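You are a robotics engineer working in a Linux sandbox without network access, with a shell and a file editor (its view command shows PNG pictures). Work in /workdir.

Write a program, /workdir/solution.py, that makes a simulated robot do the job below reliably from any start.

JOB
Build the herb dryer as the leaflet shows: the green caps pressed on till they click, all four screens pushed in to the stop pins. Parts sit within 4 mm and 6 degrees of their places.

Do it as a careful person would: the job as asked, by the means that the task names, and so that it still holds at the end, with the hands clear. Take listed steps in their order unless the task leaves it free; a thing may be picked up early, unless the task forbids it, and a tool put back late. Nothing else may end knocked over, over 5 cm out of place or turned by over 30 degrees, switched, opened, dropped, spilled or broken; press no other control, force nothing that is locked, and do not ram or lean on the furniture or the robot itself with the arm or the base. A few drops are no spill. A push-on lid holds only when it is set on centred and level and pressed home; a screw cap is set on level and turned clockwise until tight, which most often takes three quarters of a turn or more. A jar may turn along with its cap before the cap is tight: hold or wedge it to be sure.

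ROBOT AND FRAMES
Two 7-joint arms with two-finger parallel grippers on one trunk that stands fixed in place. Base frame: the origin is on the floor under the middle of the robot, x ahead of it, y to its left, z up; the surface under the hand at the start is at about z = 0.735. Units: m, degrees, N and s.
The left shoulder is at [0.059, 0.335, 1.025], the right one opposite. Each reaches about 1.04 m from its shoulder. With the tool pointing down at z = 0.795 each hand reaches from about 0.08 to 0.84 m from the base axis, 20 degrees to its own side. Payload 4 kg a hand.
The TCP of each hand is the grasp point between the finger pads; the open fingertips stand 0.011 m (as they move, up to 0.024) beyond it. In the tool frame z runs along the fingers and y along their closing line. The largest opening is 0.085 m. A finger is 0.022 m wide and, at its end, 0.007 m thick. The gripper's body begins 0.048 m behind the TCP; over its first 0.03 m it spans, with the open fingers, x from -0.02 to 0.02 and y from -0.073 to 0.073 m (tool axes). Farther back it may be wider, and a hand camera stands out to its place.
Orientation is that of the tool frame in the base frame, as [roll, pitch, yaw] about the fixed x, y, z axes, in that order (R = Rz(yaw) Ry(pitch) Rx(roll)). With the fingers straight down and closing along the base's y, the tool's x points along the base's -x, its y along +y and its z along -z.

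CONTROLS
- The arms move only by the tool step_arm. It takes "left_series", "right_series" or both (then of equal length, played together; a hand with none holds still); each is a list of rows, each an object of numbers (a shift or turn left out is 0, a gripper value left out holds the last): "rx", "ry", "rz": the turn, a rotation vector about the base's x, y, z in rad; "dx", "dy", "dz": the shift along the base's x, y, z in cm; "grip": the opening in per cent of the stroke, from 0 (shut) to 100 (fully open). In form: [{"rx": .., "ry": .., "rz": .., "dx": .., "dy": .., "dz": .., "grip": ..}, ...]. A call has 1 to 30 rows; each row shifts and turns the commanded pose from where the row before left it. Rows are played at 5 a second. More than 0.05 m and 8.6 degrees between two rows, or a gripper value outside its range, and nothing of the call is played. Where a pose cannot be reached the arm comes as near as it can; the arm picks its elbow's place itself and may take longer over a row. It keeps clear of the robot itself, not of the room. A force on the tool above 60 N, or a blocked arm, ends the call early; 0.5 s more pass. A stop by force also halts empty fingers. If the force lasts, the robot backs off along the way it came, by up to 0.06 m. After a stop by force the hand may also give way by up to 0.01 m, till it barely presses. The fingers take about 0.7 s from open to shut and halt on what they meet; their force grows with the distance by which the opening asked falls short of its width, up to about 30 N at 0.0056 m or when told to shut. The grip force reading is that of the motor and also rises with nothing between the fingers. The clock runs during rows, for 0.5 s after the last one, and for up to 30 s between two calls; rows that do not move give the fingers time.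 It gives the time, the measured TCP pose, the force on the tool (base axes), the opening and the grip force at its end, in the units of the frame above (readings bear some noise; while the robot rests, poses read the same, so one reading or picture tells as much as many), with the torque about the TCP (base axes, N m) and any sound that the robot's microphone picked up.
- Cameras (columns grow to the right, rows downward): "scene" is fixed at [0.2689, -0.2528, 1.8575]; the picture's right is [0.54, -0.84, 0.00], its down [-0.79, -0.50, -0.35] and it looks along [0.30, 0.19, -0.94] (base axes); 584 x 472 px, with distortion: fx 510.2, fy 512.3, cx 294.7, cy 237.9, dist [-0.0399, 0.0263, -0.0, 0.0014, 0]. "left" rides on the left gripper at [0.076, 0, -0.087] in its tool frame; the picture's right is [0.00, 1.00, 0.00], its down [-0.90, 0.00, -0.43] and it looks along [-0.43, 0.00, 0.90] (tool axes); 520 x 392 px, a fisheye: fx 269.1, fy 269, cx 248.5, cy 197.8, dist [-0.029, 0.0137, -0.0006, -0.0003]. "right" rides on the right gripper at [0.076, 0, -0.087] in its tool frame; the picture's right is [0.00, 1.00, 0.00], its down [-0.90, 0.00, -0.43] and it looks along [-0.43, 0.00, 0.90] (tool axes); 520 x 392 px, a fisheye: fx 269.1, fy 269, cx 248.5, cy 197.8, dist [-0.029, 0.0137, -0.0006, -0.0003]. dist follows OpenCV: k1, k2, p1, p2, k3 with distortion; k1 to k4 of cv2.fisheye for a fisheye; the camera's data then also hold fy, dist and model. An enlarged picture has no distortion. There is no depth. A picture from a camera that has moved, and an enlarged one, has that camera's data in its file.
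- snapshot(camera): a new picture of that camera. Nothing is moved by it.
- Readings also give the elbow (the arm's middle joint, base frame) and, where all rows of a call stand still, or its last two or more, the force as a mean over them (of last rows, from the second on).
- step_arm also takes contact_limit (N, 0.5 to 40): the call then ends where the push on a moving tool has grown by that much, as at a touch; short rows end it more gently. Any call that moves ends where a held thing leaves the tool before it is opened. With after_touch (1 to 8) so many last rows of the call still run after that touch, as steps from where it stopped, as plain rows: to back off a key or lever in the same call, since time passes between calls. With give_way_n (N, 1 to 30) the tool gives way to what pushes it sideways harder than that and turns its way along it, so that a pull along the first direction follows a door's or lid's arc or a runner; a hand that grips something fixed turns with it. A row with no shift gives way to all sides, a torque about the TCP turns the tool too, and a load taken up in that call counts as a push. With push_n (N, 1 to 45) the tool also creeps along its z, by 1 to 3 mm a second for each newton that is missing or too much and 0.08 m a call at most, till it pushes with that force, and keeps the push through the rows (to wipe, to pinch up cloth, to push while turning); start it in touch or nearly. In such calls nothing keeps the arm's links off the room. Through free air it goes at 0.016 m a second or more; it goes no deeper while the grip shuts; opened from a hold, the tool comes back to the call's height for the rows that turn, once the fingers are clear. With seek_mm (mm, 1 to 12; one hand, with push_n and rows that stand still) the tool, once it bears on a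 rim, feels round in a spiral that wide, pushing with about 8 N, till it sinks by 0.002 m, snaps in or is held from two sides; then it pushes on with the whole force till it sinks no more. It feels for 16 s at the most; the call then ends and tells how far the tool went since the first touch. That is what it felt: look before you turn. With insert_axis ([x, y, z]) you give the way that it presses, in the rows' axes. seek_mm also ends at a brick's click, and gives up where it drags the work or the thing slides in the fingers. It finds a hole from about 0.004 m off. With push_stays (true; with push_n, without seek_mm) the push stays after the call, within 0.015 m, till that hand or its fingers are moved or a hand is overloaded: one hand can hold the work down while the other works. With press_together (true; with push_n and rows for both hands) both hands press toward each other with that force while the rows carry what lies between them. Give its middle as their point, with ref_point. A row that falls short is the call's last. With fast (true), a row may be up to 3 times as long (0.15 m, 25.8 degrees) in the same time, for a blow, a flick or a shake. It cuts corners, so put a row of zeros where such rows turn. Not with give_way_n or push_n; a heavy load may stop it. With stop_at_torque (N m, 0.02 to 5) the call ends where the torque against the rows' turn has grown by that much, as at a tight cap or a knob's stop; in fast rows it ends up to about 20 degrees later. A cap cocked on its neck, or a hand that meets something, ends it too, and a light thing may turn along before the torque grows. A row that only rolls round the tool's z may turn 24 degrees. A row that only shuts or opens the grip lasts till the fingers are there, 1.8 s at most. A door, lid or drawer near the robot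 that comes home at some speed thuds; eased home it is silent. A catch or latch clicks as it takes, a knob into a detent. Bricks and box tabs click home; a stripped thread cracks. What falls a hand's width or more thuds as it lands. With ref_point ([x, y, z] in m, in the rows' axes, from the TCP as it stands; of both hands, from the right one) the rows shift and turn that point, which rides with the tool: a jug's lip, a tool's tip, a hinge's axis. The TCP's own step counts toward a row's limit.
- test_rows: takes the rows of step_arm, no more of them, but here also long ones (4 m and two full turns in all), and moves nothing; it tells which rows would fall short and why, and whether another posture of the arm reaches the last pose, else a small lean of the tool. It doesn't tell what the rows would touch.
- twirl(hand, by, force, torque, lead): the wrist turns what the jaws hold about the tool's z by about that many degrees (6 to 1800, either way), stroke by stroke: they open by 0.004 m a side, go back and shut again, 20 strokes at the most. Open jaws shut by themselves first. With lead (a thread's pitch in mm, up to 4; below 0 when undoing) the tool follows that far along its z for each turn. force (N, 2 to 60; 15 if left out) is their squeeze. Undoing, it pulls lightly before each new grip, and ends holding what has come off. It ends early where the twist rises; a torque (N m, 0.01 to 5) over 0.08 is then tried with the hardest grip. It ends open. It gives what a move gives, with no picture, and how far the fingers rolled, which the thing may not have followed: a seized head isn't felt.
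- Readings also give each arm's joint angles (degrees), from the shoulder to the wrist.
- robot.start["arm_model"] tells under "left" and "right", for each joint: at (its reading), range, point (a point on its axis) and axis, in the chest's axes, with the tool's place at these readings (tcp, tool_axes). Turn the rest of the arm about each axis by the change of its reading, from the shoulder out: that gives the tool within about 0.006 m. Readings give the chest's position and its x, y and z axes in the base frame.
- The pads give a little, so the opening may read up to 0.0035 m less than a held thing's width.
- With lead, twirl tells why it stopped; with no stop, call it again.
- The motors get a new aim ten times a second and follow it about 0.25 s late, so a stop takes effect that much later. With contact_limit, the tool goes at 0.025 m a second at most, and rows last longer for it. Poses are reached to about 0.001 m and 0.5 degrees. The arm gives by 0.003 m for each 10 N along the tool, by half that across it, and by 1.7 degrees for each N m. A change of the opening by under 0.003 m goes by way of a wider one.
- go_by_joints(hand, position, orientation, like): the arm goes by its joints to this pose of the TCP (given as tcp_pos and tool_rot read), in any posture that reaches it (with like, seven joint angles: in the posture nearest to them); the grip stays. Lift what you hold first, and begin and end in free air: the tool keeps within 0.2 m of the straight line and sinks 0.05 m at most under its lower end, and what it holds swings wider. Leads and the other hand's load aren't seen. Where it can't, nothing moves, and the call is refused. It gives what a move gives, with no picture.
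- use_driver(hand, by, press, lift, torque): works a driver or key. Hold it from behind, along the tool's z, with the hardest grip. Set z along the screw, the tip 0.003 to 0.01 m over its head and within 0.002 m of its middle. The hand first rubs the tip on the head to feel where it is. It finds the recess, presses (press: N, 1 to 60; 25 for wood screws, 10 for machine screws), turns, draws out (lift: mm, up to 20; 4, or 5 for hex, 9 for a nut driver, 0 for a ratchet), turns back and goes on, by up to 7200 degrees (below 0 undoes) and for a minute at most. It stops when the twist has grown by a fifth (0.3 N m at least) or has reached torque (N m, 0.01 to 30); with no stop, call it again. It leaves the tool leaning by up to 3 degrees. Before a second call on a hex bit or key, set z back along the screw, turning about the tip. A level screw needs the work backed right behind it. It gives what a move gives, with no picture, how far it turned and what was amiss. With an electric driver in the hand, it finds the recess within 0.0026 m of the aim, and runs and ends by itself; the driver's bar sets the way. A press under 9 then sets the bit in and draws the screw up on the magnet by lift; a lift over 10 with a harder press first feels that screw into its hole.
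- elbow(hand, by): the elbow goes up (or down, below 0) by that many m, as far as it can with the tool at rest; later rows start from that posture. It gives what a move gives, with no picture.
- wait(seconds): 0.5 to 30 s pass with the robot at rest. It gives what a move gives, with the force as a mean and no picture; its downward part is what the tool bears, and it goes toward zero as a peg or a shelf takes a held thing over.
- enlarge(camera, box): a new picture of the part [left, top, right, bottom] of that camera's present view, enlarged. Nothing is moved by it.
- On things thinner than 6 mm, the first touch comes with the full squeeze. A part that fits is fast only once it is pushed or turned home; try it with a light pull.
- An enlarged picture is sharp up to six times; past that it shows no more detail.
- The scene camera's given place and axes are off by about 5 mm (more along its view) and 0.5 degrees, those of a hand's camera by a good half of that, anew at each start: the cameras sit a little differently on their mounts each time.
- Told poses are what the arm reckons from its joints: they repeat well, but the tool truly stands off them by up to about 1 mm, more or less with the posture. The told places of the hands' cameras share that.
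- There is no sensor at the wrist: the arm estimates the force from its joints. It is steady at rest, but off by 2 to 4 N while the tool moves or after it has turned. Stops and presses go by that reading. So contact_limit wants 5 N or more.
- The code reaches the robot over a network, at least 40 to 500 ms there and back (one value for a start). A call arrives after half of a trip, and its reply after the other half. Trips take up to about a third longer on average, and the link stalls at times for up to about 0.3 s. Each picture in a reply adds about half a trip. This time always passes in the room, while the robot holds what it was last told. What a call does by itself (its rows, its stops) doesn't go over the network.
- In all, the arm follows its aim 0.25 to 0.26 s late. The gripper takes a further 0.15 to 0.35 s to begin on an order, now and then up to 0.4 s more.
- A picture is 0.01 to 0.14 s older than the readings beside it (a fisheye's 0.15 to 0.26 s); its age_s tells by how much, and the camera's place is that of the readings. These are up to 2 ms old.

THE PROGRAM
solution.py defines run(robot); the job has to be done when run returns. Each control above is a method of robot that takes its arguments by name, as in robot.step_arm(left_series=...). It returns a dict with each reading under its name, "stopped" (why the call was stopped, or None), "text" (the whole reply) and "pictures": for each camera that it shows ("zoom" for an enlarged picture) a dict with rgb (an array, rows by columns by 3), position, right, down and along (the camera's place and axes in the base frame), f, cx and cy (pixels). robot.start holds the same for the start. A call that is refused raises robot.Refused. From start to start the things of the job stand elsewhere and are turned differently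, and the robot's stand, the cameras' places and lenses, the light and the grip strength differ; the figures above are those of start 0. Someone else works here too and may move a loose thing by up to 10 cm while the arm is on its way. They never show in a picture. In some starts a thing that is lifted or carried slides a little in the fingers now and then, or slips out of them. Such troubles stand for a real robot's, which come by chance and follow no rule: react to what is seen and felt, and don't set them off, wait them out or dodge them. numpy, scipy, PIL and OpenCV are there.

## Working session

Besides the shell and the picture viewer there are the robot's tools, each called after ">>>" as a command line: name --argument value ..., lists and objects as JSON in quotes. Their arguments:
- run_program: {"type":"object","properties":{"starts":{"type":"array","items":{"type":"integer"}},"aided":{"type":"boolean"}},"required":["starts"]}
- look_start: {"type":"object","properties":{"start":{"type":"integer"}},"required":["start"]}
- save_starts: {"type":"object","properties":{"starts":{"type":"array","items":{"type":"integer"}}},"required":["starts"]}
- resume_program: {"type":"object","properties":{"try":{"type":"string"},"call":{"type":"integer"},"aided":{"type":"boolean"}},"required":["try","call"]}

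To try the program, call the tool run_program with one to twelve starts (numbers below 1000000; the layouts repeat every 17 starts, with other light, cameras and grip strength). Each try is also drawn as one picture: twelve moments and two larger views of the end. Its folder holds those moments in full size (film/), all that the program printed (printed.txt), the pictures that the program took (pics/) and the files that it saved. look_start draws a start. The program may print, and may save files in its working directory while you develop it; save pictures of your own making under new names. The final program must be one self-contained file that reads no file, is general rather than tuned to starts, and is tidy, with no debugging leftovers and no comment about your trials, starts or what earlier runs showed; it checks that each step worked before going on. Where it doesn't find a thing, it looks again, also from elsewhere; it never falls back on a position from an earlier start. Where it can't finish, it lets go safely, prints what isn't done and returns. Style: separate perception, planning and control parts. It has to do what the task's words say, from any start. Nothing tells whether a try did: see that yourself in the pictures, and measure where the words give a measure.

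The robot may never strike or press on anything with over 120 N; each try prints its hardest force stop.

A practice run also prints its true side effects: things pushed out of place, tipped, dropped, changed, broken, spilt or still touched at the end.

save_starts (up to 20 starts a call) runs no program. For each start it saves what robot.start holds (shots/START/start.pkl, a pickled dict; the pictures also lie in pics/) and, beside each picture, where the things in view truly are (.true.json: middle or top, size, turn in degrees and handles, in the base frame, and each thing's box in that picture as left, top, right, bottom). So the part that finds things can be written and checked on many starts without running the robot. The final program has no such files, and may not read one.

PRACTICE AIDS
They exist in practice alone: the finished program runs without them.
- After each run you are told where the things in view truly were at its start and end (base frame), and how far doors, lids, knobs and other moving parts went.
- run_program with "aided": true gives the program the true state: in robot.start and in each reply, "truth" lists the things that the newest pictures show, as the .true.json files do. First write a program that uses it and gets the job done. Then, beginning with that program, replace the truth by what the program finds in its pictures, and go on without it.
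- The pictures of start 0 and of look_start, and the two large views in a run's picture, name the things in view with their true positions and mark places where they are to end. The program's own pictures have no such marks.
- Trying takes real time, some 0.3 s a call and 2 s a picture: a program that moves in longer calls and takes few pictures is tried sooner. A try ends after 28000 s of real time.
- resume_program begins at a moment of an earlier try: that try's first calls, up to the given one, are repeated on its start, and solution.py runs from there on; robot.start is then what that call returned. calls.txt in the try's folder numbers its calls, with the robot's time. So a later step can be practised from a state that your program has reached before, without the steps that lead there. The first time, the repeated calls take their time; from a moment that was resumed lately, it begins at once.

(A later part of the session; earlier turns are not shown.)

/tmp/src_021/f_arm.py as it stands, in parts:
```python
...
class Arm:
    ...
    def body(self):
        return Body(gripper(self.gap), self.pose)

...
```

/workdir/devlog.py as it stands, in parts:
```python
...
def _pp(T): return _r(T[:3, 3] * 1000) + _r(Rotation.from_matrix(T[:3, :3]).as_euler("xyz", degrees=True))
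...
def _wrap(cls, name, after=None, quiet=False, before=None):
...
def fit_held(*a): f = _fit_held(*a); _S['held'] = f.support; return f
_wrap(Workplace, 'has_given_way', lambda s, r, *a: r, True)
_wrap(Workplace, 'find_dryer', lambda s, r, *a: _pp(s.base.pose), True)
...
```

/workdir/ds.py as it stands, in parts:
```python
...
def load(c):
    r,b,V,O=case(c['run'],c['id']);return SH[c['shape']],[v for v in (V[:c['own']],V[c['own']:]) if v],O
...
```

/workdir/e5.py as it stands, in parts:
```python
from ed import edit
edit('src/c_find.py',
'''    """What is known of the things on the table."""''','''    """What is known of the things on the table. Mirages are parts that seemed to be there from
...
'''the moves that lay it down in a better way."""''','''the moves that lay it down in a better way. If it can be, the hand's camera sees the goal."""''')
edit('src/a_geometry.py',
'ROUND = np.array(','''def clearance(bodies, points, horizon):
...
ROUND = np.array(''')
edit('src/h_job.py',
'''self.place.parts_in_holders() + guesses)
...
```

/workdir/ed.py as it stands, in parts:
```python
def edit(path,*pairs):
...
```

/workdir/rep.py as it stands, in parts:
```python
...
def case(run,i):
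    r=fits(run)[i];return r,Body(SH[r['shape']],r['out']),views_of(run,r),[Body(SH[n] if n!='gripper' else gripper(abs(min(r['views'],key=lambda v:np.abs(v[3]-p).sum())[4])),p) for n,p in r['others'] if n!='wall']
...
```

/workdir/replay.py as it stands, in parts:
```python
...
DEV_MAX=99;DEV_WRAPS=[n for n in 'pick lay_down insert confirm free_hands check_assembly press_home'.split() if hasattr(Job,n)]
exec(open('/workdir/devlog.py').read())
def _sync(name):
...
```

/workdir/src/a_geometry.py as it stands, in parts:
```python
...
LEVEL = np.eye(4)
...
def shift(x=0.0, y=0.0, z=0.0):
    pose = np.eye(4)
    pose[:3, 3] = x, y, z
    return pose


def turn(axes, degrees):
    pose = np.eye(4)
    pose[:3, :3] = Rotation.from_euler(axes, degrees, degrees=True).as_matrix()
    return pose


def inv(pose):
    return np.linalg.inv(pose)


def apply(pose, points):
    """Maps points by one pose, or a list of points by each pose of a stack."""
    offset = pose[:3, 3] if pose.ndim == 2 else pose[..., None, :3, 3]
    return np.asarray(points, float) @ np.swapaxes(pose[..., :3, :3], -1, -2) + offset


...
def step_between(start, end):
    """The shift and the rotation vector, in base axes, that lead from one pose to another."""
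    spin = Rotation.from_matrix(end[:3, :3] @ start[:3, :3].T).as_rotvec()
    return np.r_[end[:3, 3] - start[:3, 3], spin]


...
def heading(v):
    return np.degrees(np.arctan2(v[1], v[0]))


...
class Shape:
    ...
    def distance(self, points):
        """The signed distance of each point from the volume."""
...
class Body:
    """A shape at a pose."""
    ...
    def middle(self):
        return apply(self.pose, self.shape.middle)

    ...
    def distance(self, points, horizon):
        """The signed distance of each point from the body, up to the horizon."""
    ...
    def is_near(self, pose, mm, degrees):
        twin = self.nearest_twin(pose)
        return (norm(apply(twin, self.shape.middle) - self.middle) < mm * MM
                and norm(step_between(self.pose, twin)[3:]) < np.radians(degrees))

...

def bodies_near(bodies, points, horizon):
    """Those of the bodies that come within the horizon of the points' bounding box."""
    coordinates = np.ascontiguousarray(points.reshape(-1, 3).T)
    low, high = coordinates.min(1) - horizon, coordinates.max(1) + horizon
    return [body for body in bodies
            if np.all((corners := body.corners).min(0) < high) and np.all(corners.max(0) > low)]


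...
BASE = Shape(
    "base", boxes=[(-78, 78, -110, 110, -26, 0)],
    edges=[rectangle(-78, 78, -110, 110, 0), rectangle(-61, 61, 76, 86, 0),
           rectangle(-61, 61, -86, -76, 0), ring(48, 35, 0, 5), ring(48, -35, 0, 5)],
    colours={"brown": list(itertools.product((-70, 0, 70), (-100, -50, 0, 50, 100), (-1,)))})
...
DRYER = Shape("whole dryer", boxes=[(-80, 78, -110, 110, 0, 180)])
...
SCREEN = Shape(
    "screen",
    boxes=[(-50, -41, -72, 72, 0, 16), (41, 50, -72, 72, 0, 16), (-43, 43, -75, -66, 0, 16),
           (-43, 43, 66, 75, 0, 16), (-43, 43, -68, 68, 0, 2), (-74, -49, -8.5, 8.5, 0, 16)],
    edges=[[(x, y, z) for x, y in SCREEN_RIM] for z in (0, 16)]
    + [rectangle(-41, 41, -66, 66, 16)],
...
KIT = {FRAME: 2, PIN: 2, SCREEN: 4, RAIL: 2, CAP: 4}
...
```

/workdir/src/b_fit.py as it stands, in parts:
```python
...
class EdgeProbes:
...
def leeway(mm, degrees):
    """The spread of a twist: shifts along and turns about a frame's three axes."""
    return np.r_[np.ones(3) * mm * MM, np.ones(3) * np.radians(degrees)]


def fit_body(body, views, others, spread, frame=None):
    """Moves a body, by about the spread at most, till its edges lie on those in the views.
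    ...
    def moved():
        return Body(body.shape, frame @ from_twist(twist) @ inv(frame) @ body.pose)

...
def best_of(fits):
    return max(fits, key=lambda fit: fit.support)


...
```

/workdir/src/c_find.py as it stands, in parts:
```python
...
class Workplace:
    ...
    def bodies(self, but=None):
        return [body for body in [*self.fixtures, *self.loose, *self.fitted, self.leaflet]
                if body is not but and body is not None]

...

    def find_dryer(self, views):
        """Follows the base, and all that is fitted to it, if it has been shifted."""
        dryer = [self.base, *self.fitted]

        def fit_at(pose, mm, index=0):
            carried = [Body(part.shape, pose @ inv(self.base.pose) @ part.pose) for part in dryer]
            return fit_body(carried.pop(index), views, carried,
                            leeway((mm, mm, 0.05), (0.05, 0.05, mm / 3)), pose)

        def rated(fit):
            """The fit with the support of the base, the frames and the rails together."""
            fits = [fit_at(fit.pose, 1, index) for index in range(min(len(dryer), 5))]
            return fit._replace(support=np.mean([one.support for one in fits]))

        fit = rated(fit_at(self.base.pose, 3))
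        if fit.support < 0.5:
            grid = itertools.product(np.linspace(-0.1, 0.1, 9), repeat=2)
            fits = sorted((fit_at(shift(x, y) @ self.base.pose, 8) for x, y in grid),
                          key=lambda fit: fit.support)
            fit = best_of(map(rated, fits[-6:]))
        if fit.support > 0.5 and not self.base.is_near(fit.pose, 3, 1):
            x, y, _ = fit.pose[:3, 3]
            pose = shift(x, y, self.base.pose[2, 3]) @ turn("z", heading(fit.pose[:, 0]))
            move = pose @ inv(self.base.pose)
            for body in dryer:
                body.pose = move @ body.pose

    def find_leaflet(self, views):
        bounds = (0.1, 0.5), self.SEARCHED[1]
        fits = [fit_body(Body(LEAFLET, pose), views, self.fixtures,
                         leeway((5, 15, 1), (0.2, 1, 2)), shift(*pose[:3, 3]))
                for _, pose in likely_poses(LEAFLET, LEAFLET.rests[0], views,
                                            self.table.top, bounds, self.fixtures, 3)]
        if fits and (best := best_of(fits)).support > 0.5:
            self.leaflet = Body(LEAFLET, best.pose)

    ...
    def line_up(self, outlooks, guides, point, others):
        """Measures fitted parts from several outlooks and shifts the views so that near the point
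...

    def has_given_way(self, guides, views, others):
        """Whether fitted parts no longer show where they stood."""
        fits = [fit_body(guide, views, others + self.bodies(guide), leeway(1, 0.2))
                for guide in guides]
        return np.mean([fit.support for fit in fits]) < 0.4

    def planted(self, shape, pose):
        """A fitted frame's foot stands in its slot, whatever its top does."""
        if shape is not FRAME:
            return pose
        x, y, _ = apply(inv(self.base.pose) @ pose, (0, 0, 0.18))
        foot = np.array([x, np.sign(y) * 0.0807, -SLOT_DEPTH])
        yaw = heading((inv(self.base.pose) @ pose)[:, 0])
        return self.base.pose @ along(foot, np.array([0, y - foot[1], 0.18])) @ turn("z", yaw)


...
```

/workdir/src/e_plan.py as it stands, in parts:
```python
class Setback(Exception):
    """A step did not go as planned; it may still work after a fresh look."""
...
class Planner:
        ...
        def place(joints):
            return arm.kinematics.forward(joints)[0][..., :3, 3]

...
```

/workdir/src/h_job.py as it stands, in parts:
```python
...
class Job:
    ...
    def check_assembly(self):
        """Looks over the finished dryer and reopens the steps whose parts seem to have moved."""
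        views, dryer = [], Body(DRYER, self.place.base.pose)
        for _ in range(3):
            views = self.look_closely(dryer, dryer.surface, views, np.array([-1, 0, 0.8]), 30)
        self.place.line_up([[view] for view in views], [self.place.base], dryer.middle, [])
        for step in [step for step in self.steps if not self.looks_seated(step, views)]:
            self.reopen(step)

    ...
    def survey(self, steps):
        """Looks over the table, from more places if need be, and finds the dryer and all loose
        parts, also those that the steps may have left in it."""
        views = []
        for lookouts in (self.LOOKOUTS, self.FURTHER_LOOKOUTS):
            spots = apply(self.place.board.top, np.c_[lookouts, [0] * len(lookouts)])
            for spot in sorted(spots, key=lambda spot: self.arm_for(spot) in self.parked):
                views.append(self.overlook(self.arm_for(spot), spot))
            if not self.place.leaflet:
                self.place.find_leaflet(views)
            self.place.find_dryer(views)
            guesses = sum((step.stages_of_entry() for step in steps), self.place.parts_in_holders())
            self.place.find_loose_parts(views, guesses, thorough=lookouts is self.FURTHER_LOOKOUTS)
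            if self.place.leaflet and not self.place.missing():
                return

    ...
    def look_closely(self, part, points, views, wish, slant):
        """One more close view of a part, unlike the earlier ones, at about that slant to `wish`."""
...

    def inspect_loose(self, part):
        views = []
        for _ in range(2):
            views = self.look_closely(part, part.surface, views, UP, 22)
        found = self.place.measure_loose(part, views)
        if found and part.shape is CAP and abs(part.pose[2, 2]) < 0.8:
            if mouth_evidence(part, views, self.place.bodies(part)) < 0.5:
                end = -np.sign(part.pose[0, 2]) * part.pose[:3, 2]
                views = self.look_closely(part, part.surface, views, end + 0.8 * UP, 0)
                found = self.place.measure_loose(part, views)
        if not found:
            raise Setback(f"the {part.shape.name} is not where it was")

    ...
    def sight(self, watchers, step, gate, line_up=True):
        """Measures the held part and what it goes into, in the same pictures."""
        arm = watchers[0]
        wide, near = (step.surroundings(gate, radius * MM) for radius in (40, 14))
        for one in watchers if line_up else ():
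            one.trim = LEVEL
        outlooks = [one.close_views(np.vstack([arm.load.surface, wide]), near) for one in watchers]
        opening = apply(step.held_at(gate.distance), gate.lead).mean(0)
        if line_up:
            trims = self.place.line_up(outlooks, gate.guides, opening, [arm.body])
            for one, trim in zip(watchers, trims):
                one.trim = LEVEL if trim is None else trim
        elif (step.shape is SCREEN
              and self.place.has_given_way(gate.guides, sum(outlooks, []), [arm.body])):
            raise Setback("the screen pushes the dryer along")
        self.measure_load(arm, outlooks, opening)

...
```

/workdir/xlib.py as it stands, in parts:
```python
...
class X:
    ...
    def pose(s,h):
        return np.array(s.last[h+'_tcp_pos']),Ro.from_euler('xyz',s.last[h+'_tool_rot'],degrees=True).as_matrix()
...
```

View /tmp/o.png

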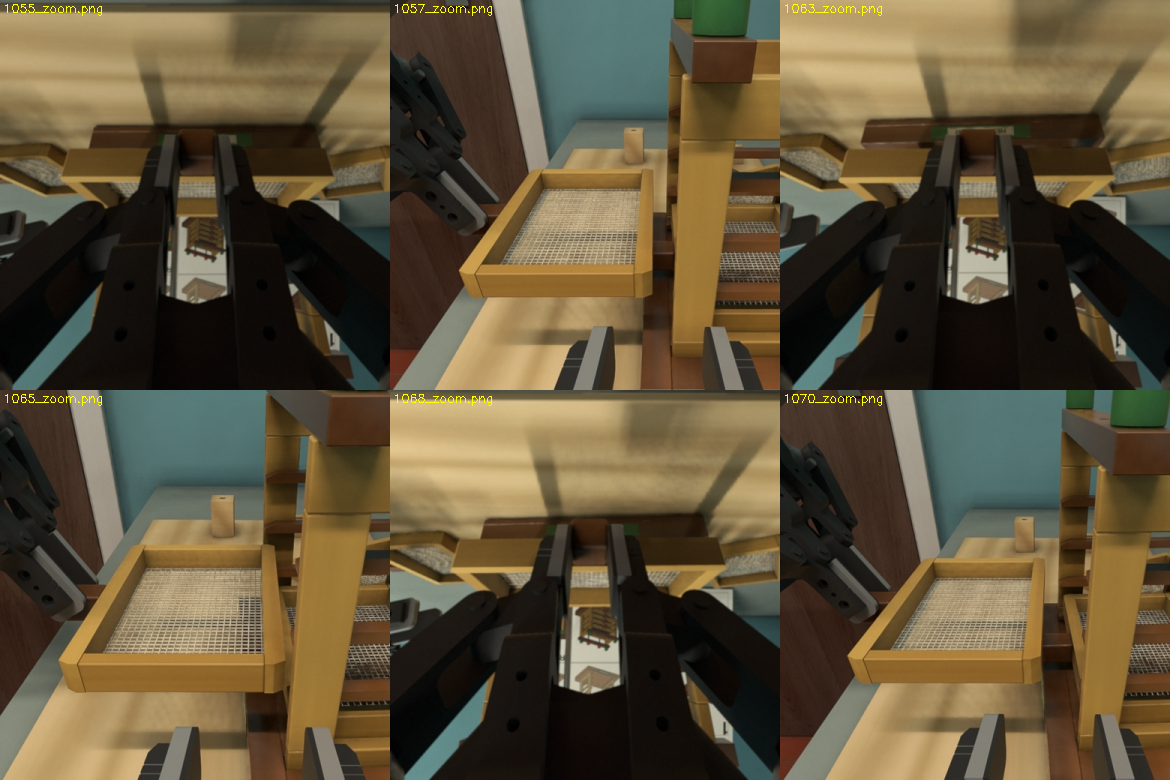

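```bash
cd /workdir && cat ed.py; cat dev.py | head -40; ls runs | tr '\n' ' '; grep -c HAS_GIVEN_WAY runs/020*/log.txt runs/019*/log.txt; grep -A4 -m1 "HAS_GIVEN_WAY" runs/020_start17/log.txt | cut -c1-200
```

```text
def edit(path,*pairs):
    s=open(path).read()
    for a,b in zip(pairs[::2],pairs[1::2]):
        if isinstance(a,tuple):
            i=s.index(a[0]);j=s.index(a[1],i) if a[1] else len(s);s=s[:i]+b+s[j:]
        else:
            assert s.count(a)==1,(path,s.count(a),a);s=s.replace(a,b)
    open(path,'w').write(s)
import glob,time
from ana import *
for f in sorted(glob.glob('/workdir/src/*.py')): exec(compile(open(f).read(),f,'exec'))
def told(p):
    T=np.eye(4);T[:3,:3]=Rotation.from_matrix(np.array([p['right'],p['down'],p['along']]).T).as_matrix();T[:3,3]=p['position'];return T
FAR=Body(CAP,shift(9,9,9))
def draw(view,bodies,others=(),s=2,gamma=0.7,text=''):
    im=(255*(view.rgb[...,::-1]/255)**gamma).astype(np.uint8);im=cv2.resize(im,None,fx=s,fy=s,interpolation=cv2.INTER_CUBIC)
    for b in bodies:
        pr=EdgeProbes(b,[view],[o for o in others if o is not b],0.001)
        if not len(pr.points): continue
        o,st=pr.nearest_edges();ok=(st>0.3)&(np.abs(o)<2.5*np.hypot(0.4*pr.pixel,0.00012))
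        for u,k in zip((view.project(pr.points)+0.5)*s-0.5,ok): cv2.circle(im,tuple(int(round(a*16)) for a in u),16,(0,255,0) if k else (0,0,255),-1,cv2.LINE_AA,4)
    cv2.putText(im,text,(5,25),0,0.7,(0,255,255),2)
    return im
def pp(T): return f"{np.round(T[:3,3]*1000,2)} {np.round(Rotation.from_matrix(T[:3,:3]).as_euler('xyz',degrees=True),2)}"
import json
def truth_bodies(things):
    out=[]
    for t in things:
        c=np.array(t['centre']);P=shift(*c)@turn('z',t['yaw']+90);n=t['name']
        if n=='dryer base': b=Body(BASE,P@shift(0,0,0.013))
        elif n=='gauze screen': b=Body(SCREEN,P@shift(0.012,0,-0.008))
        elif n=='top rail': b=Body(RAIL,P@turn('y',-t['tilt']))
        elif n=='green cap': b=Body(CAP,P@turn('y',t['tilt']))
        elif n=='stop pin': b=Body(PIN,P@shift(0,0,-0.0955))
        elif n=='side frame': b=Body(FRAME,P@turn('z',180)@shift(0,-0.0067,-0.093)@turn('x',-1.28))
        else: continue
        b.tilt=t['tilt'];out.append(b)
    return out
def truth(s):
    T={}
    for c in ['scene','left','right']:
        for t in json.load(open(f'/workdir/shots/{s%17}/pics/000_{c}.true.json'))['things']: T[(t['name'],tuple(t['centre']))]=t
    return truth_bodies([T[k] for k in sorted(T)])
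def start(s): return pickle.load(open(f'/workdir/shots/{s}/start.pkl','rb'))
def start_views(s):
    st=start(s)
    return [View(st['pictures'][h],told(st['pictures'][h]),Body(gripper(0.085),shift(*st[h+'_tcp_pos'])@turn('xyz',st[h+'_tool_rot'])),wood_tint(st['pictures'][h]['rgb'])) for h in HANDS]
002_start0 003_start0 004_start0 005_start0 006_start0 007_start0 007_start1 007_start10 007_start6 008_start0 008_start10 008_start6 009_start0 009_start12 009_start6 010_start0 010_start2 010_start6 010_start8 011_start6 012_start6 013_start6 014_start6 015_start0 015_start13 015_start2 015_start5 015_start7 015_start8 016_start17 016_start18 016_start19 016_start20 016_start21 016_start22 016_start25 016_start26 016_start28 016_start30 016_start31 016_start33 017_start20 018_start19 018_start20 018_start23 018_start24 018_start25 018_start27 018_start29 018_start30 018_start32 018_start38 018_start43 018_start50 019_start19 019_start23 019_start29 019_start34 019_start35 019_start37 019_start38 019_start39 019_start44 019_start45 019_start48 019_start49 020_start17 020_start18 020_start20 020_start21 020_start22 020_start23 020_start24 020_start27 020_start28 020_start30 020_start32 020_start33 021_start51 021_start52 021_start53 021_start54 021_start55 021_start56 021_start57 021_start58 021_start59 021_start60 021_start61 021_start62 x21_start53 runs/020_start17/log.txt:2
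runs/020_start18/log.txt:2
runs/020_start20/log.txt:2
runs/020_start21/log.txt:2
runs/020_start22/log.txt:0
runs/020_start23/log.txt:2
runs/020_start24/log.txt:2
runs/020_start27/log.txt:2
runs/020_start28/log.txt:2
runs/020_start30/log.txt:0
runs/020_start32/log.txt:0
runs/020_start33/log.txt:0
runs/019_start19/log.txt:8
runs/019_start23/log.txt:0
runs/019_start29/log.txt:8
runs/019_start34/log.txt:8
runs/019_start35/log.txt:8
runs/019_start37/log.txt:8
runs/019_start38/log.txt:8
runs/019_start39/log.txt:8
runs/019_start44/log.txt:8
runs/019_start45/log.txt:8
runs/019_start48/log.txt:8
runs/019_start49/log.txt:8
[741 1553s] HAS_GIVEN_WAY 
[741 1553s]     fit #650 side frame s0.91 (621.4 -165.6 750.2)(-0.2 0.0 0.3) d(0.1 -0.1 0.1)(-0.1 0.0 0.1)
[741 1553s]     fit #651 side frame s0.91 (619.5 -3.2 750.6)(0.2 -0.1 -179.7) d(-0.2 1.1 0.4)(-0.2 0.1 0.1)
[741 1553s] HAS_GIVEN_WAY -> False
[741 1553s] MEASURE_LOAD 
```

```bash
cd /workdir && cat /tmp/t45.txt | tail -8; python3 - <<'E'
from ed import edit
edit('src/a_geometry.py','''def bodies_near(bodies''','''class Compound:
    """The outline of several bodies that move as one, in the frame of the first of them."""

    name = "compound"

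    def __init__(self, bodies):
        self.members = [Body(body.shape, inv(bodies[0].pose) @ body.pose) for body in bodies]
        self.middle = np.mean([member.middle for member in self.members], axis=0)

    def outline(self, eye):
        return np.vstack([apply(member.pose, member.shape.outline(apply(inv(member.pose), eye)))
                          for member in self.members])

    def hides(self, points, eye, own=False):
        return np.any([member.hides(points, eye) for member in self.members], axis=0)


def bodies_near(bodies''')
E
cat > t50.py <<'E'
from rep import *
import re,sys
def cases(run):
    L=open(f'/workdir/runs/{run}/log.txt').read().split('\n')
    return [int(re.search(r'#(\d+)',L[i+1]).group(1)) for i,l in enumerate(L) if l.endswith('HAS_GIVEN_WAY ')]
def split(b,O):
    base=next(o for o in O if o.shape is BASE);D=Body(DRYER,base.pose)
    fitted=[o for o in [b]+O if o.shape in KIT and D.distance(o.middle[None],0.01)[0]<0.005 and not(o.shape is SCREEN and apply(inv(base.pose),o.middle)[0]<-0.04)]
    return base,fitted,[o for o in O if o is not base and o not in fitted]
for run in sys.argv[1:]:
    for i in cases(run):
        r,b,V,O=case(run,i);base,fitted,others=split(b,O);S=Compound([base]+fitted);out=[]
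        t=time.time()
        for d in (LEVEL,shift(0.005,0.002)@turn('z',3),shift(0.012,-0.003)@turn('z',-5)):
            o=[]
            for mm in (2,7):
                f=fit_body(Body(S,base.pose@d),V,others,leeway((mm,mm,0.05),(0.05,0.05,mm/2)))
                e=step_between(base.pose,f.pose);o.append(f"s{f.support:.2f}({e[0]*1e3:.1f} {e[1]*1e3:.1f} {np.degrees(e[5]):.1f})")
            out.append(' '.join(o))
        print(run[4:],i,len(fitted),' | '.join(out),f'{time.time()-t:.0f}s',flush=True)
E
./par.sh t50.py 019_start19 019_start29 019_start34 019_start35 019_start37 019_start38 019_start39 019_start44 019_start45 019_start48 019_start49
```

```text
019_start35 39s  MISS [] MIRAGE [] minscore {'reen': 0.61, 'rail': 0.65, ' cap': 0.69} 
019_start38 36s  MISS [] MIRAGE [] minscore {'reen': 0.63, 'rail': 0.64, ' cap': 0.7} 
018_start43 43s  MISS [] MIRAGE [] minscore {'reen': 0.61, 'rail': 0.65, ' cap': 0.62} cap+(0.62,0.57)
019_start45 42s  MISS [] MIRAGE [] minscore {'reen': 0.61, 'rail': 0.65, ' cap': 0.67} 
019_start49 36s  MISS [] MIRAGE [] minscore {'reen': 0.63, 'rail': 0.63, ' cap': 0.65} 
021_start51 31s  MISS [] MIRAGE [] minscore {'reen': 0.65, 'rail': 0.66, ' cap': 0.65} 
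021_start53 34s  MISS [] MIRAGE [] minscore {'reen': 0.51, 'rail': 0.61, ' cap': 0.65} frame+(0.56,0.76) frame+(0.56,0.92) pin+(0.62,0.73)
021_start55 30s  MISS [] MIRAGE [] minscore {'reen': 0.6, 'rail': 0.59, ' cap': 0.65} 
start19 733 10 s0.78(-0.1 -0.5 0.1) s0.76(-0.1 -0.6 0.1) | s0.77(-0.1 -0.5 0.1) s0.77(-0.1 -0.6 0.1) | s0.44(2.6 -1.8 -1.7) s0.78(-0.1 -0.6 0.1) 6s
start29 604 10 s0.90(-0.2 0.1 0.1) s0.90(-0.2 0.0 0.1) | s0.88(-0.2 0.1 0.1) s0.88(-0.2 0.1 0.1) | s0.43(3.8 -1.5 -2.6) s0.89(-0.2 0.0 0.1) 7s
start19 811 11 s0.78(-0.1 -0.0 0.0) s0.80(-0.0 -0.0 0.0) | s0.61(3.2 0.6 2.2) s0.80(-0.1 -0.0 0.0) | s0.36(3.8 -1.6 -2.5) s0.80(-0.1 -0.0 0.0) 8s
start29 657 11 s0.77(0.0 0.1 -0.0) s0.78(0.1 0.1 -0.0) | s0.78(0.1 0.1 -0.0) s0.79(0.1 0.1 -0.0) | s0.55(3.2 -1.5 -2.3) s0.77(0.0 0.1 -0.0) 8s
start19 895 12 s0.72(0.2 -0.0 0.0) s0.72(0.1 -0.0 0.0) | s0.70(0.2 -0.0 0.0) s0.72(0.2 -0.0 0.0) | s0.54(6.4 -2.7 -4.3) s0.71(0.2 -0.0 0.0) 12s
start29 701 12 s0.79(0.3 -0.0 0.2) s0.79(0.1 -0.2 0.0) | s0.67(2.5 1.0 2.0) s0.78(0.3 -0.0 0.2) | s0.32(10.0 -1.5 -7.0) s0.79(0.3 -0.0 0.2) 10s
start29 754 13 s0.76(-0.0 0.1 -0.0) s0.77(-0.1 0.1 -0.0) | s0.77(-0.1 0.0 0.0) s0.77(-0.1 0.1 -0.0) | s0.41(5.5 -1.1 -3.9) s0.76(-0.1 0.0 -0.0) 6s
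start19 966 13 s0.77(1.0 -0.1 0.2) s0.78(1.0 -0.1 0.2) | s0.76(1.0 -0.1 0.2) s0.77(1.0 -0.1 0.2) | s0.39(2.8 -0.1 -1.6) s0.76(1.0 -0.1 0.2) 8s
start34 815 10 s0.91(-0.1 -0.2 -0.0) s0.91(-0.1 -0.2 -0.0) | s0.92(0.0 0.3 -0.0) s0.91(-0.1 -0.2 -0.0) | s0.88(2.0 -0.1 -1.4) s0.91(-0.1 -0.2 -0.0) 7s
start35 591 10 s0.74(0.6 0.0 -0.3) s0.73(0.6 0.1 -0.3) | s0.67(2.6 1.4 1.2) s0.74(0.6 0.1 -0.3) | s0.39(6.0 -4.2 -3.9) s0.74(0.6 -0.1 -0.3) 7s
start35 676 11 s0.82(0.1 0.2 0.0) s0.80(0.1 0.2 0.0) | s0.82(0.1 0.3 0.0) s0.81(0.1 0.2 0.0) | s0.63(5.0 -0.8 -3.4) s0.81(0.1 0.2 0.0) 8s
start34 867 11 s0.81(0.2 -0.0 -0.1) s0.80(0.2 -0.0 -0.1) | s0.82(0.3 -0.0 -0.1) s0.81(0.2 -0.0 -0.1) | s0.56(4.0 -1.9 -2.9) s0.83(0.2 -0.0 -0.1) 8s
start35 736 12 s0.77(-0.1 0.2 0.0) s0.79(-0.1 0.2 0.0) | s0.68(2.2 1.1 2.0) s0.77(-0.1 0.2 0.0) | s0.32(12.8 -2.0 -5.5) s0.77(-0.1 0.2 0.0) 10s
start34 910 12 s0.80(-0.1 -0.1 0.0) s0.79(-0.2 -0.1 0.0) | s0.69(2.5 1.0 2.1) s0.78(-0.1 -0.1 0.0) | s0.27(4.9 -3.4 -3.5) s0.77(-0.1 -0.1 0.0) 12s
start35 803 13 s0.73(1.1 -0.2 0.2) s0.72(1.1 -0.2 0.2) | s0.73(1.2 -0.2 0.2) s0.70(1.1 -0.2 0.2) | s0.50(3.1 -0.7 -2.3) s0.72(1.2 -0.2 0.1) 8s
start34 972 13 s0.63(0.5 -0.1 0.2) s0.62(0.5 -0.1 0.3) | s0.69(2.2 0.2 1.1) s0.67(0.5 -0.1 0.3) | s0.46(3.0 -0.6 -1.9) s0.65(0.5 -0.1 0.3) 8s
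start37 608 10 s0.84(0.2 0.7 -0.0) s0.85(0.2 0.8 -0.0) | s0.83(0.3 0.9 -0.0) s0.84(0.2 0.8 -0.0) | s0.77(2.7 0.5 -1.7) s0.85(0.2 0.8 -0.0) 6s
start38 627 10 s0.91(0.0 0.4 0.0) s0.91(0.0 0.4 0.0) | s0.90(0.0 0.5 0.0) s0.91(0.0 0.4 0.0) | s0.87(1.8 0.4 -1.2) s0.90(0.0 0.4 0.0) 6s
start37 692 11 s0.75(-0.0 0.1 -0.0) s0.74(-0.0 0.1 -0.0) | s0.75(0.0 0.1 -0.0) s0.75(-0.0 0.1 -0.0) | s0.40(4.5 -1.8 -3.3) s0.75(-0.0 0.1 -0.0) 8s
start38 713 11 s0.75(-0.1 0.1 -0.0) s0.76(-0.1 0.1 -0.0) | s0.78(-0.1 0.1 -0.0) s0.76(-0.1 0.1 -0.0) | s0.56(3.4 -0.9 -2.6) s0.76(-0.1 0.1 -0.0) 8s
start37 745 12 s0.77(0.1 0.1 0.1) s0.76(0.1 0.1 0.0) | s0.77(0.2 0.2 0.2) s0.81(0.0 0.1 0.0) | s0.39(15.6 -1.8 -4.9) s0.79(0.1 0.1 0.0) 7s
start38 784 12 s0.76(0.0 0.1 0.1) s0.73(-0.1 0.1 0.1) | s0.64(3.3 1.3 2.6) s0.75(0.0 0.1 0.1) | s0.35(6.4 -5.2 -4.5) s0.76(-0.1 0.1 0.1) 9s
start37 813 13 s0.67(0.3 -0.0 -0.2) s0.68(0.3 -0.0 -0.2) | s0.59(1.7 0.4 0.9) s0.68(0.3 -0.0 -0.2) | s0.55(2.4 -0.3 -1.6) s0.69(0.3 -0.0 -0.3) 8s
start38 863 13 s0.67(0.5 -0.0 -0.3) s0.68(0.4 0.0 -0.2) | s0.62(1.6 0.3 0.8) s0.68(0.5 0.0 -0.3) | s0.42(6.1 -0.5 -4.1) s0.68(0.5 -0.0 -0.3) 8s
start39 703 10 s0.85(-0.3 0.3 0.1) s0.83(-0.3 0.3 0.1) | s0.75(3.4 0.6 2.5) s0.82(-0.3 0.3 0.1) | s0.27(13.9 -2.2 -4.8) s0.83(-0.3 0.3 0.1) 5s
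start39 803 11 s0.78(-0.0 0.2 0.0) s0.79(-0.0 0.2 0.0) | s0.82(0.0 0.2 0.1) s0.77(0.0 0.2 -0.0) | s0.59(10.0 -0.2 -0.6) s0.79(-0.1 0.2 -0.0) 5s
start44 786 10 s0.89(0.0 0.4 0.0) s0.91(0.0 0.4 0.0) | s0.90(0.1 0.6 0.0) s0.88(0.0 0.5 0.0) | s0.76(2.6 0.1 -1.8) s0.89(0.0 0.4 0.0) 7s
start44 857 11 s0.81(-0.1 0.1 -0.1) s0.79(-0.1 0.1 -0.1) | s0.81(-0.0 0.1 -0.0) s0.80(-0.1 0.1 -0.0) | s0.58(10.2 -0.1 -0.4) s0.80(-0.1 0.1 -0.0) 6s
start39 871 12 s0.82(-0.3 0.0 0.1) s0.81(-0.2 0.0 0.1) | s0.82(-0.2 0.1 0.1) s0.84(-0.2 0.1 0.1) | s0.46(18.2 -1.2 -2.3) s0.83(-0.2 0.1 0.1) 7s
start44 927 12 s0.65(0.1 0.2 -0.1) s0.65(0.1 0.2 -0.1) | s0.65(0.1 0.2 -0.0) s0.66(0.0 0.2 -0.0) | s0.41(5.3 -0.6 -3.9) s0.66(0.1 0.2 -0.1) 8s
start39 950 13 s0.71(-0.0 -0.1 0.0) s0.71(-0.0 -0.1 0.0) | s0.72(-0.0 -0.0 0.0) s0.70(-0.0 -0.1 0.0) | s0.52(4.1 -2.9 -2.8) s0.71(-0.0 -0.1 0.0) 12s
start44 988 13 s0.74(0.3 -0.2 -0.0) s0.71(0.3 -0.2 -0.1) | s0.72(0.4 -0.2 -0.1) s0.74(0.4 -0.2 -0.1) | s0.67(0.9 -0.3 -0.4) s0.73(0.4 -0.2 -0.1) 7s
start45 613 10 s0.85(-0.2 0.3 0.0) s0.87(-0.2 0.3 0.0) | s0.86(-0.2 0.3 0.0) s0.86(-0.2 0.3 0.0) | s0.57(1.8 -0.9 -1.2) s0.87(-0.2 0.3 0.0) 9s
start48 739 10 s0.91(-0.1 -0.2 0.1) s0.93(-0.1 -0.2 0.1) | s0.92(-0.1 -0.1 0.1) s0.91(-0.1 -0.2 0.1) | s0.90(1.7 -0.3 -1.1) s0.90(-0.1 -0.2 0.1) 6s
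start45 716 11 s0.79(0.0 0.1 -0.0) s0.79(0.0 0.1 -0.0) | s0.78(0.1 0.2 0.0) s0.80(0.1 0.1 -0.0) | s0.51(4.7 -2.5 -3.4) s0.79(0.0 0.1 -0.0) 6s
start48 813 11 s0.73(-0.1 -0.0 -0.1) s0.74(-0.1 -0.2 -0.1) | s0.73(-0.1 -0.2 -0.1) s0.72(-0.1 -0.2 -0.1) | s0.19(10.2 -3.9 -7.4) s0.73(-0.1 -0.2 -0.1) 11s
start48 890 12 s0.80(0.1 0.0 -0.1) s0.78(0.1 0.0 -0.1) | s0.79(0.1 0.0 -0.1) s0.81(0.1 0.0 -0.1) | s0.47(6.0 -2.1 -4.2) s0.79(0.1 0.0 -0.1) 5s
start45 757 12 s0.82(0.2 -0.0 -0.0) s0.82(0.2 -0.0 0.0) | s0.84(0.2 -0.0 -0.0) s0.82(0.1 -0.1 -0.0) | s0.34(12.9 -2.0 -5.5) s0.82(0.1 -0.1 -0.0) 12s
start48 969 13 s0.67(-0.0 -0.1 -0.0) s0.68(-0.1 -0.1 0.0) | s0.68(-0.0 -0.1 0.0) s0.68(-0.0 -0.1 -0.0) | s0.45(3.3 -1.3 -2.3) s0.65(0.0 -0.1 -0.0) 6s
start45 805 13 s0.68(0.1 -0.1 0.1) s0.68(0.1 -0.1 0.1) | s0.66(0.2 -0.1 0.2) s0.69(0.1 -0.0 0.2) | s0.44(5.7 -1.1 -3.7) s0.67(0.1 -0.0 0.1) 8s
start49 706 10 s0.80(-0.1 -0.4 0.0) s0.81(-0.1 -0.4 0.0) | s0.77(-0.2 -0.3 0.1) s0.80(-0.1 -0.4 -0.0) | s0.34(12.8 -2.6 -5.7) s0.80(-0.1 -0.4 -0.0) 5s
start49 777 11 s0.69(0.1 -0.1 -0.0) s0.68(0.1 -0.2 -0.1) | s0.70(0.2 -0.1 -0.0) s0.70(0.1 -0.2 -0.0) | s0.54(9.5 -0.6 -0.7) s0.67(0.2 -0.2 -0.1) 4s
start49 847 12 s0.54(-0.3 -0.0 0.0) s0.48(1.3 -0.3 -1.1) | s0.39(1.9 0.6 1.4) s0.48(1.3 -0.1 -1.0) | s0.41(5.0 -1.1 -3.8) s0.48(1.3 -0.2 -1.1) 4s
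start49 906 13 s0.69(-0.1 -0.3 -0.1) s0.70(-0.1 -0.3 -0.1) | s0.71(-0.0 -0.3 -0.1) s0.69(-0.1 -0.3 -0.1) | s0.21(6.4 -0.0 -4.1) s0.71(-0.1 -0.3 -0.2) 5s
```

```bash
cd /workdir && python3 - <<'E'
from ed import edit
edit('src/c_find.py',('    def find_dryer(self, views):','    def find_leaflet'),'''    def find_dryer(self, views):
        """Looks for the dryer where it stood, or else all around. Tells whether it has moved."""
        stood = self.base.pose
        if self.follow_dryer(views, 3) < 0.5:
            self.follow_dryer(views, 3, itertools.product(np.linspace(-0.1, 0.1, 9), repeat=2))
        return self.base.pose is not stood

    def follow_dryer(self, views, mm, offsets=((0, 0),), hands=()):
        """Takes the base, and all that is fitted to it, to be where the views show it, unless that
        is within so many mm of where it stood. Gives the support."""
        dryer = [self.base, *self.fitted]
        fit = best_of(fit_body(Body(Compound(dryer), self.base.pose @ shift(*offset)), views,
                               [*hands, *self.loose], leeway((far, far, 0.05), (0.05, 0.05, far / 2)))
                      for offset, far in [((0, 0), 2), *((offset, 7) for offset in offsets)])
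        if fit.support > 0.5 and not self.base.is_near(fit.pose, mm, mm / 3):
            x, y, _ = fit.pose[:3, 3]
            pose = shift(x, y, self.base.pose[2, 3]) @ turn("z", heading(fit.pose[:, 0]))
            move = pose @ inv(self.base.pose)
            for body in dryer:
                body.pose = move @ body.pose
        return fit.support

''',('    def has_given_way','    def planted'),'')
edit('src/h_job.py',('        views, dryer = [], Body(DRYER','        for step in [step for step in self.steps if not self.looks'),'''        views = self.inspect_dryer()
        self.place.line_up([[view] for view in views], [self.place.base],
                           apply(self.place.base.pose, DRYER.middle), [])
''','''            self.place.find_dryer(views)
''','''            if self.place.find_dryer(views):
                self.inspect_dryer()
''','''    def inspect_loose(self, part):''','''    def inspect_dryer(self):
        """Measures where the dryer stands. Gives the views."""
        views, dryer = [], Body(DRYER, self.place.base.pose)
        for _ in range(3):
            views = self.look_closely(dryer, dryer.surface, views, np.array([-1, 0, 0.8]), 30)
        self.place.follow_dryer(views, 0)
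        return views

    def inspect_loose(self, part):''','''        elif (step.shape is SCREEN
              and self.place.has_given_way(gate.guides, sum(outlooks, []), [arm.body])):
            raise Setback("the screen pushes the dryer along")
''','''        elif step.shape is SCREEN:
            pushed = [(0, 0), (0.7 * step.probe, 0)]
            if self.place.follow_dryer(sum(outlooks, []), 2.5, pushed, [arm.body]) < 0.35:
                raise Setback("the dryer is not where it was")
''')
edit('devlog.py',"_wrap(Workplace, 'has_given_way', lambda s, r, *a: r, True)","_wrap(Workplace, 'follow_dryer', lambda s, r, *a: f'{r:.2f} ' + _pp(s.base.pose), True)")
E
awk 'length>100{print FILENAME": "FNR}' src/*.py; grep -c "FIND_DRYER ->" runs/01[89]*/log.txt runs/020*/log.txt | tr '\n' ' '
```

```text
src/c_find.py: 171
runs/018_start19/log.txt:0 runs/018_start20/log.txt:0 runs/018_start23/log.txt:0 runs/018_start24/log.txt:0 runs/018_start25/log.txt:0 runs/018_start27/log.txt:0 runs/018_start29/log.txt:0 runs/018_start30/log.txt:0 runs/018_start32/log.txt:0 runs/018_start38/log.txt:0 runs/018_start43/log.txt:0 runs/018_start50/log.txt:0 runs/019_start19/log.txt:1 runs/019_start23/log.txt:6 runs/019_start29/log.txt:1 runs/019_start34/log.txt:3 runs/019_start35/log.txt:4 runs/019_start37/log.txt:2 runs/019_start38/log.txt:1 runs/019_start39/log.txt:3 runs/019_start44/log.txt:5 runs/019_start45/log.txt:4 runs/019_start48/log.txt:4 runs/019_start49/log.txt:3 runs/020_start17/log.txt:9 runs/020_start18/log.txt:7 runs/020_start20/log.txt:6 runs/020_start21/log.txt:4 runs/020_start22/log.txt:12 runs/020_start23/log.txt:4 runs/020_start24/log.txt:7 runs/020_start27/log.txt:7 runs/020_start28/log.txt:4 runs/020_start30/log.txt:6 runs/020_start32/log.txt:9 runs/020_start33/log.txt:8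 
```

```bash
cd /workdir && python3 - <<'E'
from ed import edit
edit('src/c_find.py',('        fit = best_of(fit_body(Body(Compound','        if fit.support > 0.5 and not self.base.is_near(fit.pose, mm'),'''
        def fit_at(offset, far):
            return fit_body(Body(Compound(dryer), self.base.pose @ shift(*offset)), views,
                            [*hands, *self.loose], leeway((far, far, 0.05), (0.05, 0.05, far / 2)))

        fit = best_of([fit_at((0, 0), 2)] + [fit_at(offset, 7) for offset in offsets])
''')
E
cat > t51.py <<'E'
from rep import *
import re,sys
def cases(run):
    L=open(f'/workdir/runs/{run}/log.txt').read().split('\n')
    return [int(re.search(r'#(\d+)',L[i+1]).group(1)) for i,l in enumerate(L) if l.endswith('FIND_DRYER ')]
for run in sys.argv[1:]:
    last=-1
    for i in cases(run):
        r,b,V,O=case(run,i);base=Body(BASE,r['pose']);S=Compound([base]+O);out=[]
        if len(O)==last: continue
        last=len(O);t=time.time()
        for d,mms in ((LEVEL,(2,7)),(shift(0.012,-0.009)@turn('z',-5),(7,)),(shift(0.035,0),(7,)),(shift(0,0.035),(7,))):
            o=[]
            for mm in mms:
                f=fit_body(Body(S,base.pose@d),V,[],leeway((mm,mm,0.05),(0.05,0.05,mm/2)))
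                e=step_between(base.pose,f.pose);o.append(f"s{f.support:.2f}({e[0]*1e3:.1f} {e[1]*1e3:.1f} {np.degrees(e[5]):.1f})")
            out.append(' '.join(o))
        print(run,i,len(O),' | '.join(out),f'{time.time()-t:.0f}s',flush=True)
E
./par.sh t51.py 019_start23 019_start35 019_start44 019_start45 019_start48 020_start17 020_start18 020_start22 020_start27 x21_start53
```

```text
019_start35 16 0 s0.90(-0.8 -1.2 0.0) s0.90(-0.8 -1.2 0.0) | s0.90(-0.9 -1.2 0.0) | s0.58(18.2 -1.3 -0.1) | s0.50(-1.1 32.7 0.3) 9s
019_start23 22 0 s0.83(-0.6 -0.9 -0.0) s0.83(-0.6 -0.9 -0.0) | s0.83(-0.6 -0.9 -0.0) | s0.56(18.2 -0.9 -0.1) | s0.44(-0.9 32.9 0.1) 12s
019_start35 520 9 s0.66(-0.6 -0.9 0.0) s0.67(-0.6 -0.9 0.0) | s0.67(-0.6 -0.9 0.0) | s0.35(22.4 -0.9 0.6) | s0.42(-0.3 7.9 0.4) 14s
019_start23 569 8 s0.62(-0.6 -1.0 -0.0) s0.62(-0.6 -1.0 -0.0) | s0.62(-0.6 -1.0 -0.0) | s0.32(21.3 -1.0 0.5) | s0.30(-0.8 32.7 1.3) 12s
019_start35 756 13 s0.68(-0.2 -0.7 0.1) s0.68(-0.3 -0.7 0.1) | s0.68(-0.2 -0.7 0.1) | s0.37(22.5 -0.7 1.0) | s0.34(-0.2 25.4 0.9) 10s
019_start23 770 9 s0.61(-0.5 -0.9 0.2) s0.61(-0.5 -0.9 0.2) | s0.61(-0.5 -0.9 0.2) | s0.33(20.9 -1.0 0.5) | s0.30(-0.7 32.5 1.5) 9s
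019_start45 22 0 s0.90(-0.1 0.5 0.0) s0.90(-0.1 0.5 0.0) | s0.90(-0.1 0.5 0.0) | s0.59(17.5 0.6 0.0) | s0.53(-0.2 34.6 -0.1) 5s
019_start44 16 0 s0.82(-0.3 -0.0 -0.2) s0.82(-0.3 -0.0 -0.2) | s0.82(-0.3 -0.0 -0.2) | s0.58(17.8 0.0 -0.2) | s0.43(-0.3 33.9 -0.1) 6s
019_start45 637 11 s0.70(0.2 0.7 0.0) s0.70(0.2 0.7 0.0) | s0.70(0.2 0.7 0.0) | s0.31(26.8 0.6 0.8) | s0.37(0.1 25.1 0.2) 6s
019_start44 586 8 s0.65(-0.1 0.2 -0.2) s0.64(-0.1 0.2 -0.2) | s0.64(-0.1 0.2 -0.2) | s0.32(25.1 0.1 1.1) | s0.32(-0.5 32.4 0.3) 8s
019_start48 22 0 s0.85(-0.4 -1.4 -0.1) s0.85(-0.4 -1.4 -0.1) | s0.85(-0.4 -1.4 -0.1) | s0.57(18.4 -1.4 -0.2) | s0.41(-0.5 32.7 0.0) 7s
019_start44 700 9 s0.65(0.1 0.4 -0.3) s0.64(0.1 0.4 -0.3) | s0.65(0.1 0.4 -0.3) | s0.31(25.9 0.2 1.1) | s0.31(-0.2 32.6 0.4) 6s
020_start17 16 0 s0.81(-0.2 -0.1 -0.2) s0.81(-0.2 -0.1 -0.2) | s0.81(-0.2 -0.1 -0.2) | s0.54(18.5 0.0 -0.2) | s0.46(-0.4 34.6 0.3) 6s
019_start48 651 9 s0.62(-0.3 -1.0 -0.2) s0.63(-0.3 -1.0 -0.2) | s0.62(-0.3 -1.0 -0.2) | s0.33(21.8 -1.0 0.1) | s0.28(-0.3 31.4 0.9) 10s
020_start17 325 4 s0.68(0.0 -0.3 -0.3) s0.67(0.0 -0.3 -0.3) | s0.68(0.0 -0.3 -0.3) | s0.33(20.3 0.1 -1.1) | s0.36(-0.5 37.1 0.3) 7s
019_start48 841 12 s0.62(0.4 -1.0 -0.0) s0.62(0.4 -1.0 -0.0) | s0.62(0.4 -1.0 -0.0) | s0.33(23.6 -1.1 0.3) | s0.30(0.4 39.8 2.3) 10s
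020_start17 570 6 s0.65(-0.0 0.3 -0.1) s0.65(-0.0 0.3 -0.1) | s0.66(-0.0 0.3 -0.1) | s0.28(24.9 0.4 0.4) | s0.29(-0.7 42.2 0.4) 10s
020_start18 16 0 s0.86(-1.0 0.1 -0.2) s0.86(-1.0 0.1 -0.2) | s0.86(-1.0 0.1 -0.2) | s0.60(16.6 0.1 -0.2) | s0.49(-0.9 34.1 -0.1) 8s
020_start22 16 0 s0.86(-0.8 -0.7 -0.0) s0.86(-0.8 -0.7 -0.0) | s0.85(-0.8 -0.7 -0.0) | s0.57(17.2 -0.7 -0.1) | s0.46(-1.0 33.4 0.1) 7s
020_start18 194 2 s0.67(-0.3 -0.5 -0.2) s0.66(-0.3 -0.5 -0.2) | s0.66(-0.3 -0.5 -0.2) | s0.45(22.7 -0.6 -0.4) | s0.42(-0.1 8.5 0.1) 12s
020_start22 82 1 s0.61(-1.0 -0.3 0.3) s0.61(-1.1 -0.3 0.4) | s0.62(-1.0 -0.3 0.3) | s0.41(21.8 -0.1 0.5) | s0.31(-1.3 26.4 2.1) 9s
020_start18 371 4 s0.67(-0.4 0.0 -0.3) s0.67(-0.4 0.0 -0.3) | s0.67(-0.4 -0.0 -0.3) | s0.38(21.6 0.1 -0.6) | s0.46(-0.2 8.8 -0.2) 10s
020_start22 185 2 s0.61(-0.5 -0.1 -0.3) s0.61(-0.5 -0.1 -0.3) | s0.61(-0.5 -0.1 -0.3) | s0.38(22.3 -0.2 -0.1) | s0.44(-0.4 8.9 0.1) 12s
020_start18 524 6 s0.67(-0.9 -0.0 -0.1) s0.66(-0.9 -0.0 -0.1) | s0.67(-0.9 -0.0 -0.1) | s0.36(21.6 0.0 -0.4) | s0.44(-0.8 8.9 0.1) 11s
020_start22 347 3 s0.63(-0.9 -0.4 0.3) s0.62(-0.9 -0.4 0.3) | s0.62(-0.9 -0.4 0.3) | s0.41(20.6 -0.3 0.6) | s0.43(-0.7 8.7 0.7) 13s
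020_start27 16 0 s0.83(-0.9 -1.7 -0.2) s0.83(-0.9 -1.7 -0.2) | s0.83(-0.9 -1.7 -0.2) | s0.55(17.7 -1.7 -0.2) | s0.47(-0.8 32.2 -0.3) 9s
020_start27 238 3 s0.68(0.0 -1.8 -0.3) s0.68(0.0 -1.8 -0.3) | s0.68(0.0 -1.8 -0.3) | s0.37(23.0 -2.0 0.1) | s0.32(-0.3 30.6 -0.0) 9s
x21_start53 16 0 s0.76(-1.0 -2.7 0.0) s0.76(-1.0 -2.7 0.1) | s0.76(-0.9 -2.7 0.1) | s0.49(17.3 -2.7 -0.0) | s0.46(-1.3 30.8 0.4) 15s
020_start27 303 4 s0.63(-0.1 -1.3 -0.3) s0.63(-0.2 -1.3 -0.3) | s0.62(-0.1 -1.3 -0.3) | s0.31(24.5 -1.7 1.2) | s0.33(-0.5 31.4 -0.0) 9s
020_start27 498 6 s0.68(-0.1 -1.5 0.0) s0.68(-0.1 -1.5 0.0) | s0.69(-0.1 -1.5 -0.0) | s0.28(23.9 -1.8 0.9) | s0.33(-0.3 31.2 0.5) 8s
```

```bash
cd /workdir && for r in 021_start53 020_start27 019_start45 019_start48; do for h in left right; do python3 -c "
import json;j=json.load(open('runs/$r/pics/000_$h.json'));print('$r',{k:j[k] for k in j if k in('f','fx','fy','cx','cy','dist')})"; done; done; cat runs/021_start53/pics/1055_zoom.json; grep -n "CALIBRATE ->" runs/x21_start53/log.txt runs/020_start27/log.txt runs/019_start4[58]/log.txt; cat /tmp/t45.txt | tail -7
```

```text
021_start53 {'f': 269.1, 'cx': 248.5, 'cy': 197.8, 'fy': 269.0, 'dist': [-0.029, 0.0137, -0.0006, -0.0003]}
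021_start53 {'f': 269.1, 'cx': 248.5, 'cy': 197.8, 'fy': 269.0, 'dist': [-0.029, 0.0137, -0.0006, -0.0003]}
020_start27 {'f': 269.1, 'cx': 248.5, 'cy': 197.8, 'fy': 269.0, 'dist': [-0.029, 0.0137, -0.0006, -0.0003]}
020_start27 {'f': 269.1, 'cx': 248.5, 'cy': 197.8, 'fy': 269.0, 'dist': [-0.029, 0.0137, -0.0006, -0.0003]}
019_start45 {'f': 269.1, 'cx': 248.5, 'cy': 197.8, 'fy': 269.0, 'dist': [-0.029, 0.0137, -0.0006, -0.0003]}
019_start45 {'f': 269.1, 'cx': 248.5, 'cy': 197.8, 'fy': 269.0, 'dist': [-0.029, 0.0137, -0.0006, -0.0003]}
019_start48 {'f': 269.1, 'cx': 248.5, 'cy': 197.8, 'fy': 269.0, 'dist': [-0.029, 0.0137, -0.0006, -0.0003]}
019_start48 {'f': 269.1, 'cx': 248.5, 'cy': 197.8, 'fy': 269.0, 'dist': [-0.029, 0.0137, -0.0006, -0.0003]}
{"position": [0.3623, 0.0068, 0.8764], "right": [-0.0043, 1.0, 0.0027], "down": [0.563, 0.0003, 0.8265], "along": [0.8265, 0.005, -0.563], "f": 358.8, "cx": 264.6, "cy": 137.4, "age_s": 0.204}runs/x21_start53/log.txt:21:[16 34s] CALIBRATE -> left mount (1.2 -1.7 -3.2)(-0.2 -0.0 0.0) base (669.6 16.0 769.6)(0.0 0.0 -0.1)
runs/x21_start53/log.txt:41:[33 64s] CALIBRATE -> right mount (0.3 0.5 -6.0)(-0.1 -0.2 -0.2) base (670.2 16.4 768.9)(0.0 0.0 0.0)
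runs/020_start27/log.txt:34:[17 42s] CALIBRATE -> left mount (1.6 1.5 7.3)(0.0 0.2 -0.1) base (571.4 -84.9 769.5)(0.0 -0.0 0.2)
runs/020_start27/log.txt:51:[35 85s] CALIBRATE -> right mount (2.8 -1.0 1.4)(-0.2 -0.2 0.2) base (570.9 -83.9 770.0)(0.0 -0.0 -0.3)
runs/019_start45/log.txt:35:[18 41s] CALIBRATE -> left mount (0.7 0.8 -0.8)(0.1 0.4 -0.2) base (619.6 -83.2 770.2)(0.0 -0.0 0.3)
runs/019_start45/log.txt:62:[42 93s] CALIBRATE -> right mount (2.0 2.4 2.8)(-0.3 -0.0 0.2) base (621.3 -83.6 769.5)(0.0 -0.0 0.1)
runs/019_start48/log.txt:45:[24 58s] CALIBRATE -> left mount (-2.4 1.5 -0.2)(-0.4 0.0 -0.2) base (520.9 -34.5 768.7)(0.0 -0.0 0.1)
runs/019_start48/log.txt:60:[40 95s] CALIBRATE -> right mount (-0.3 -1.9 -0.3)(-0.1 0.3 0.2) base (521.4 -35.1 769.1)(0.0 0.0 -0.2)
020_start18 45s  MISS [] MIRAGE [] minscore {'reen': 0.61, 'rail': 0.64, ' cap': 0.7} 
020_start20 36s  MISS [] MIRAGE [] minscore {'reen': 0.62, 'rail': 0.66, ' cap': 0.67} 
020_start22 29s  MISS [] MIRAGE [] minscore {'reen': 0.59, 'rail': 0.65, ' cap': 0.67} 
020_start24 32s  MISS [] MIRAGE [] minscore {'reen': 0.52, 'rail': 0.63, ' cap': 0.65} pin+(0.57,0.75)
016_start26 32s  MISS [] MIRAGE [] minscore {'reen': 0.58, 'rail': 0.65, ' cap': 0.63} frame+(0.59,0.88) cap+(0.69,0.43)
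020_start28 31s  MISS [] MIRAGE [] minscore {'reen': 0.57, 'rail': 0.64, ' cap': 0.67} 
020_start30 46s  MISS [] MIRAGE [] minscore {'reen': 0.61, 'rail': 0.61, ' cap': 0.62} 
```

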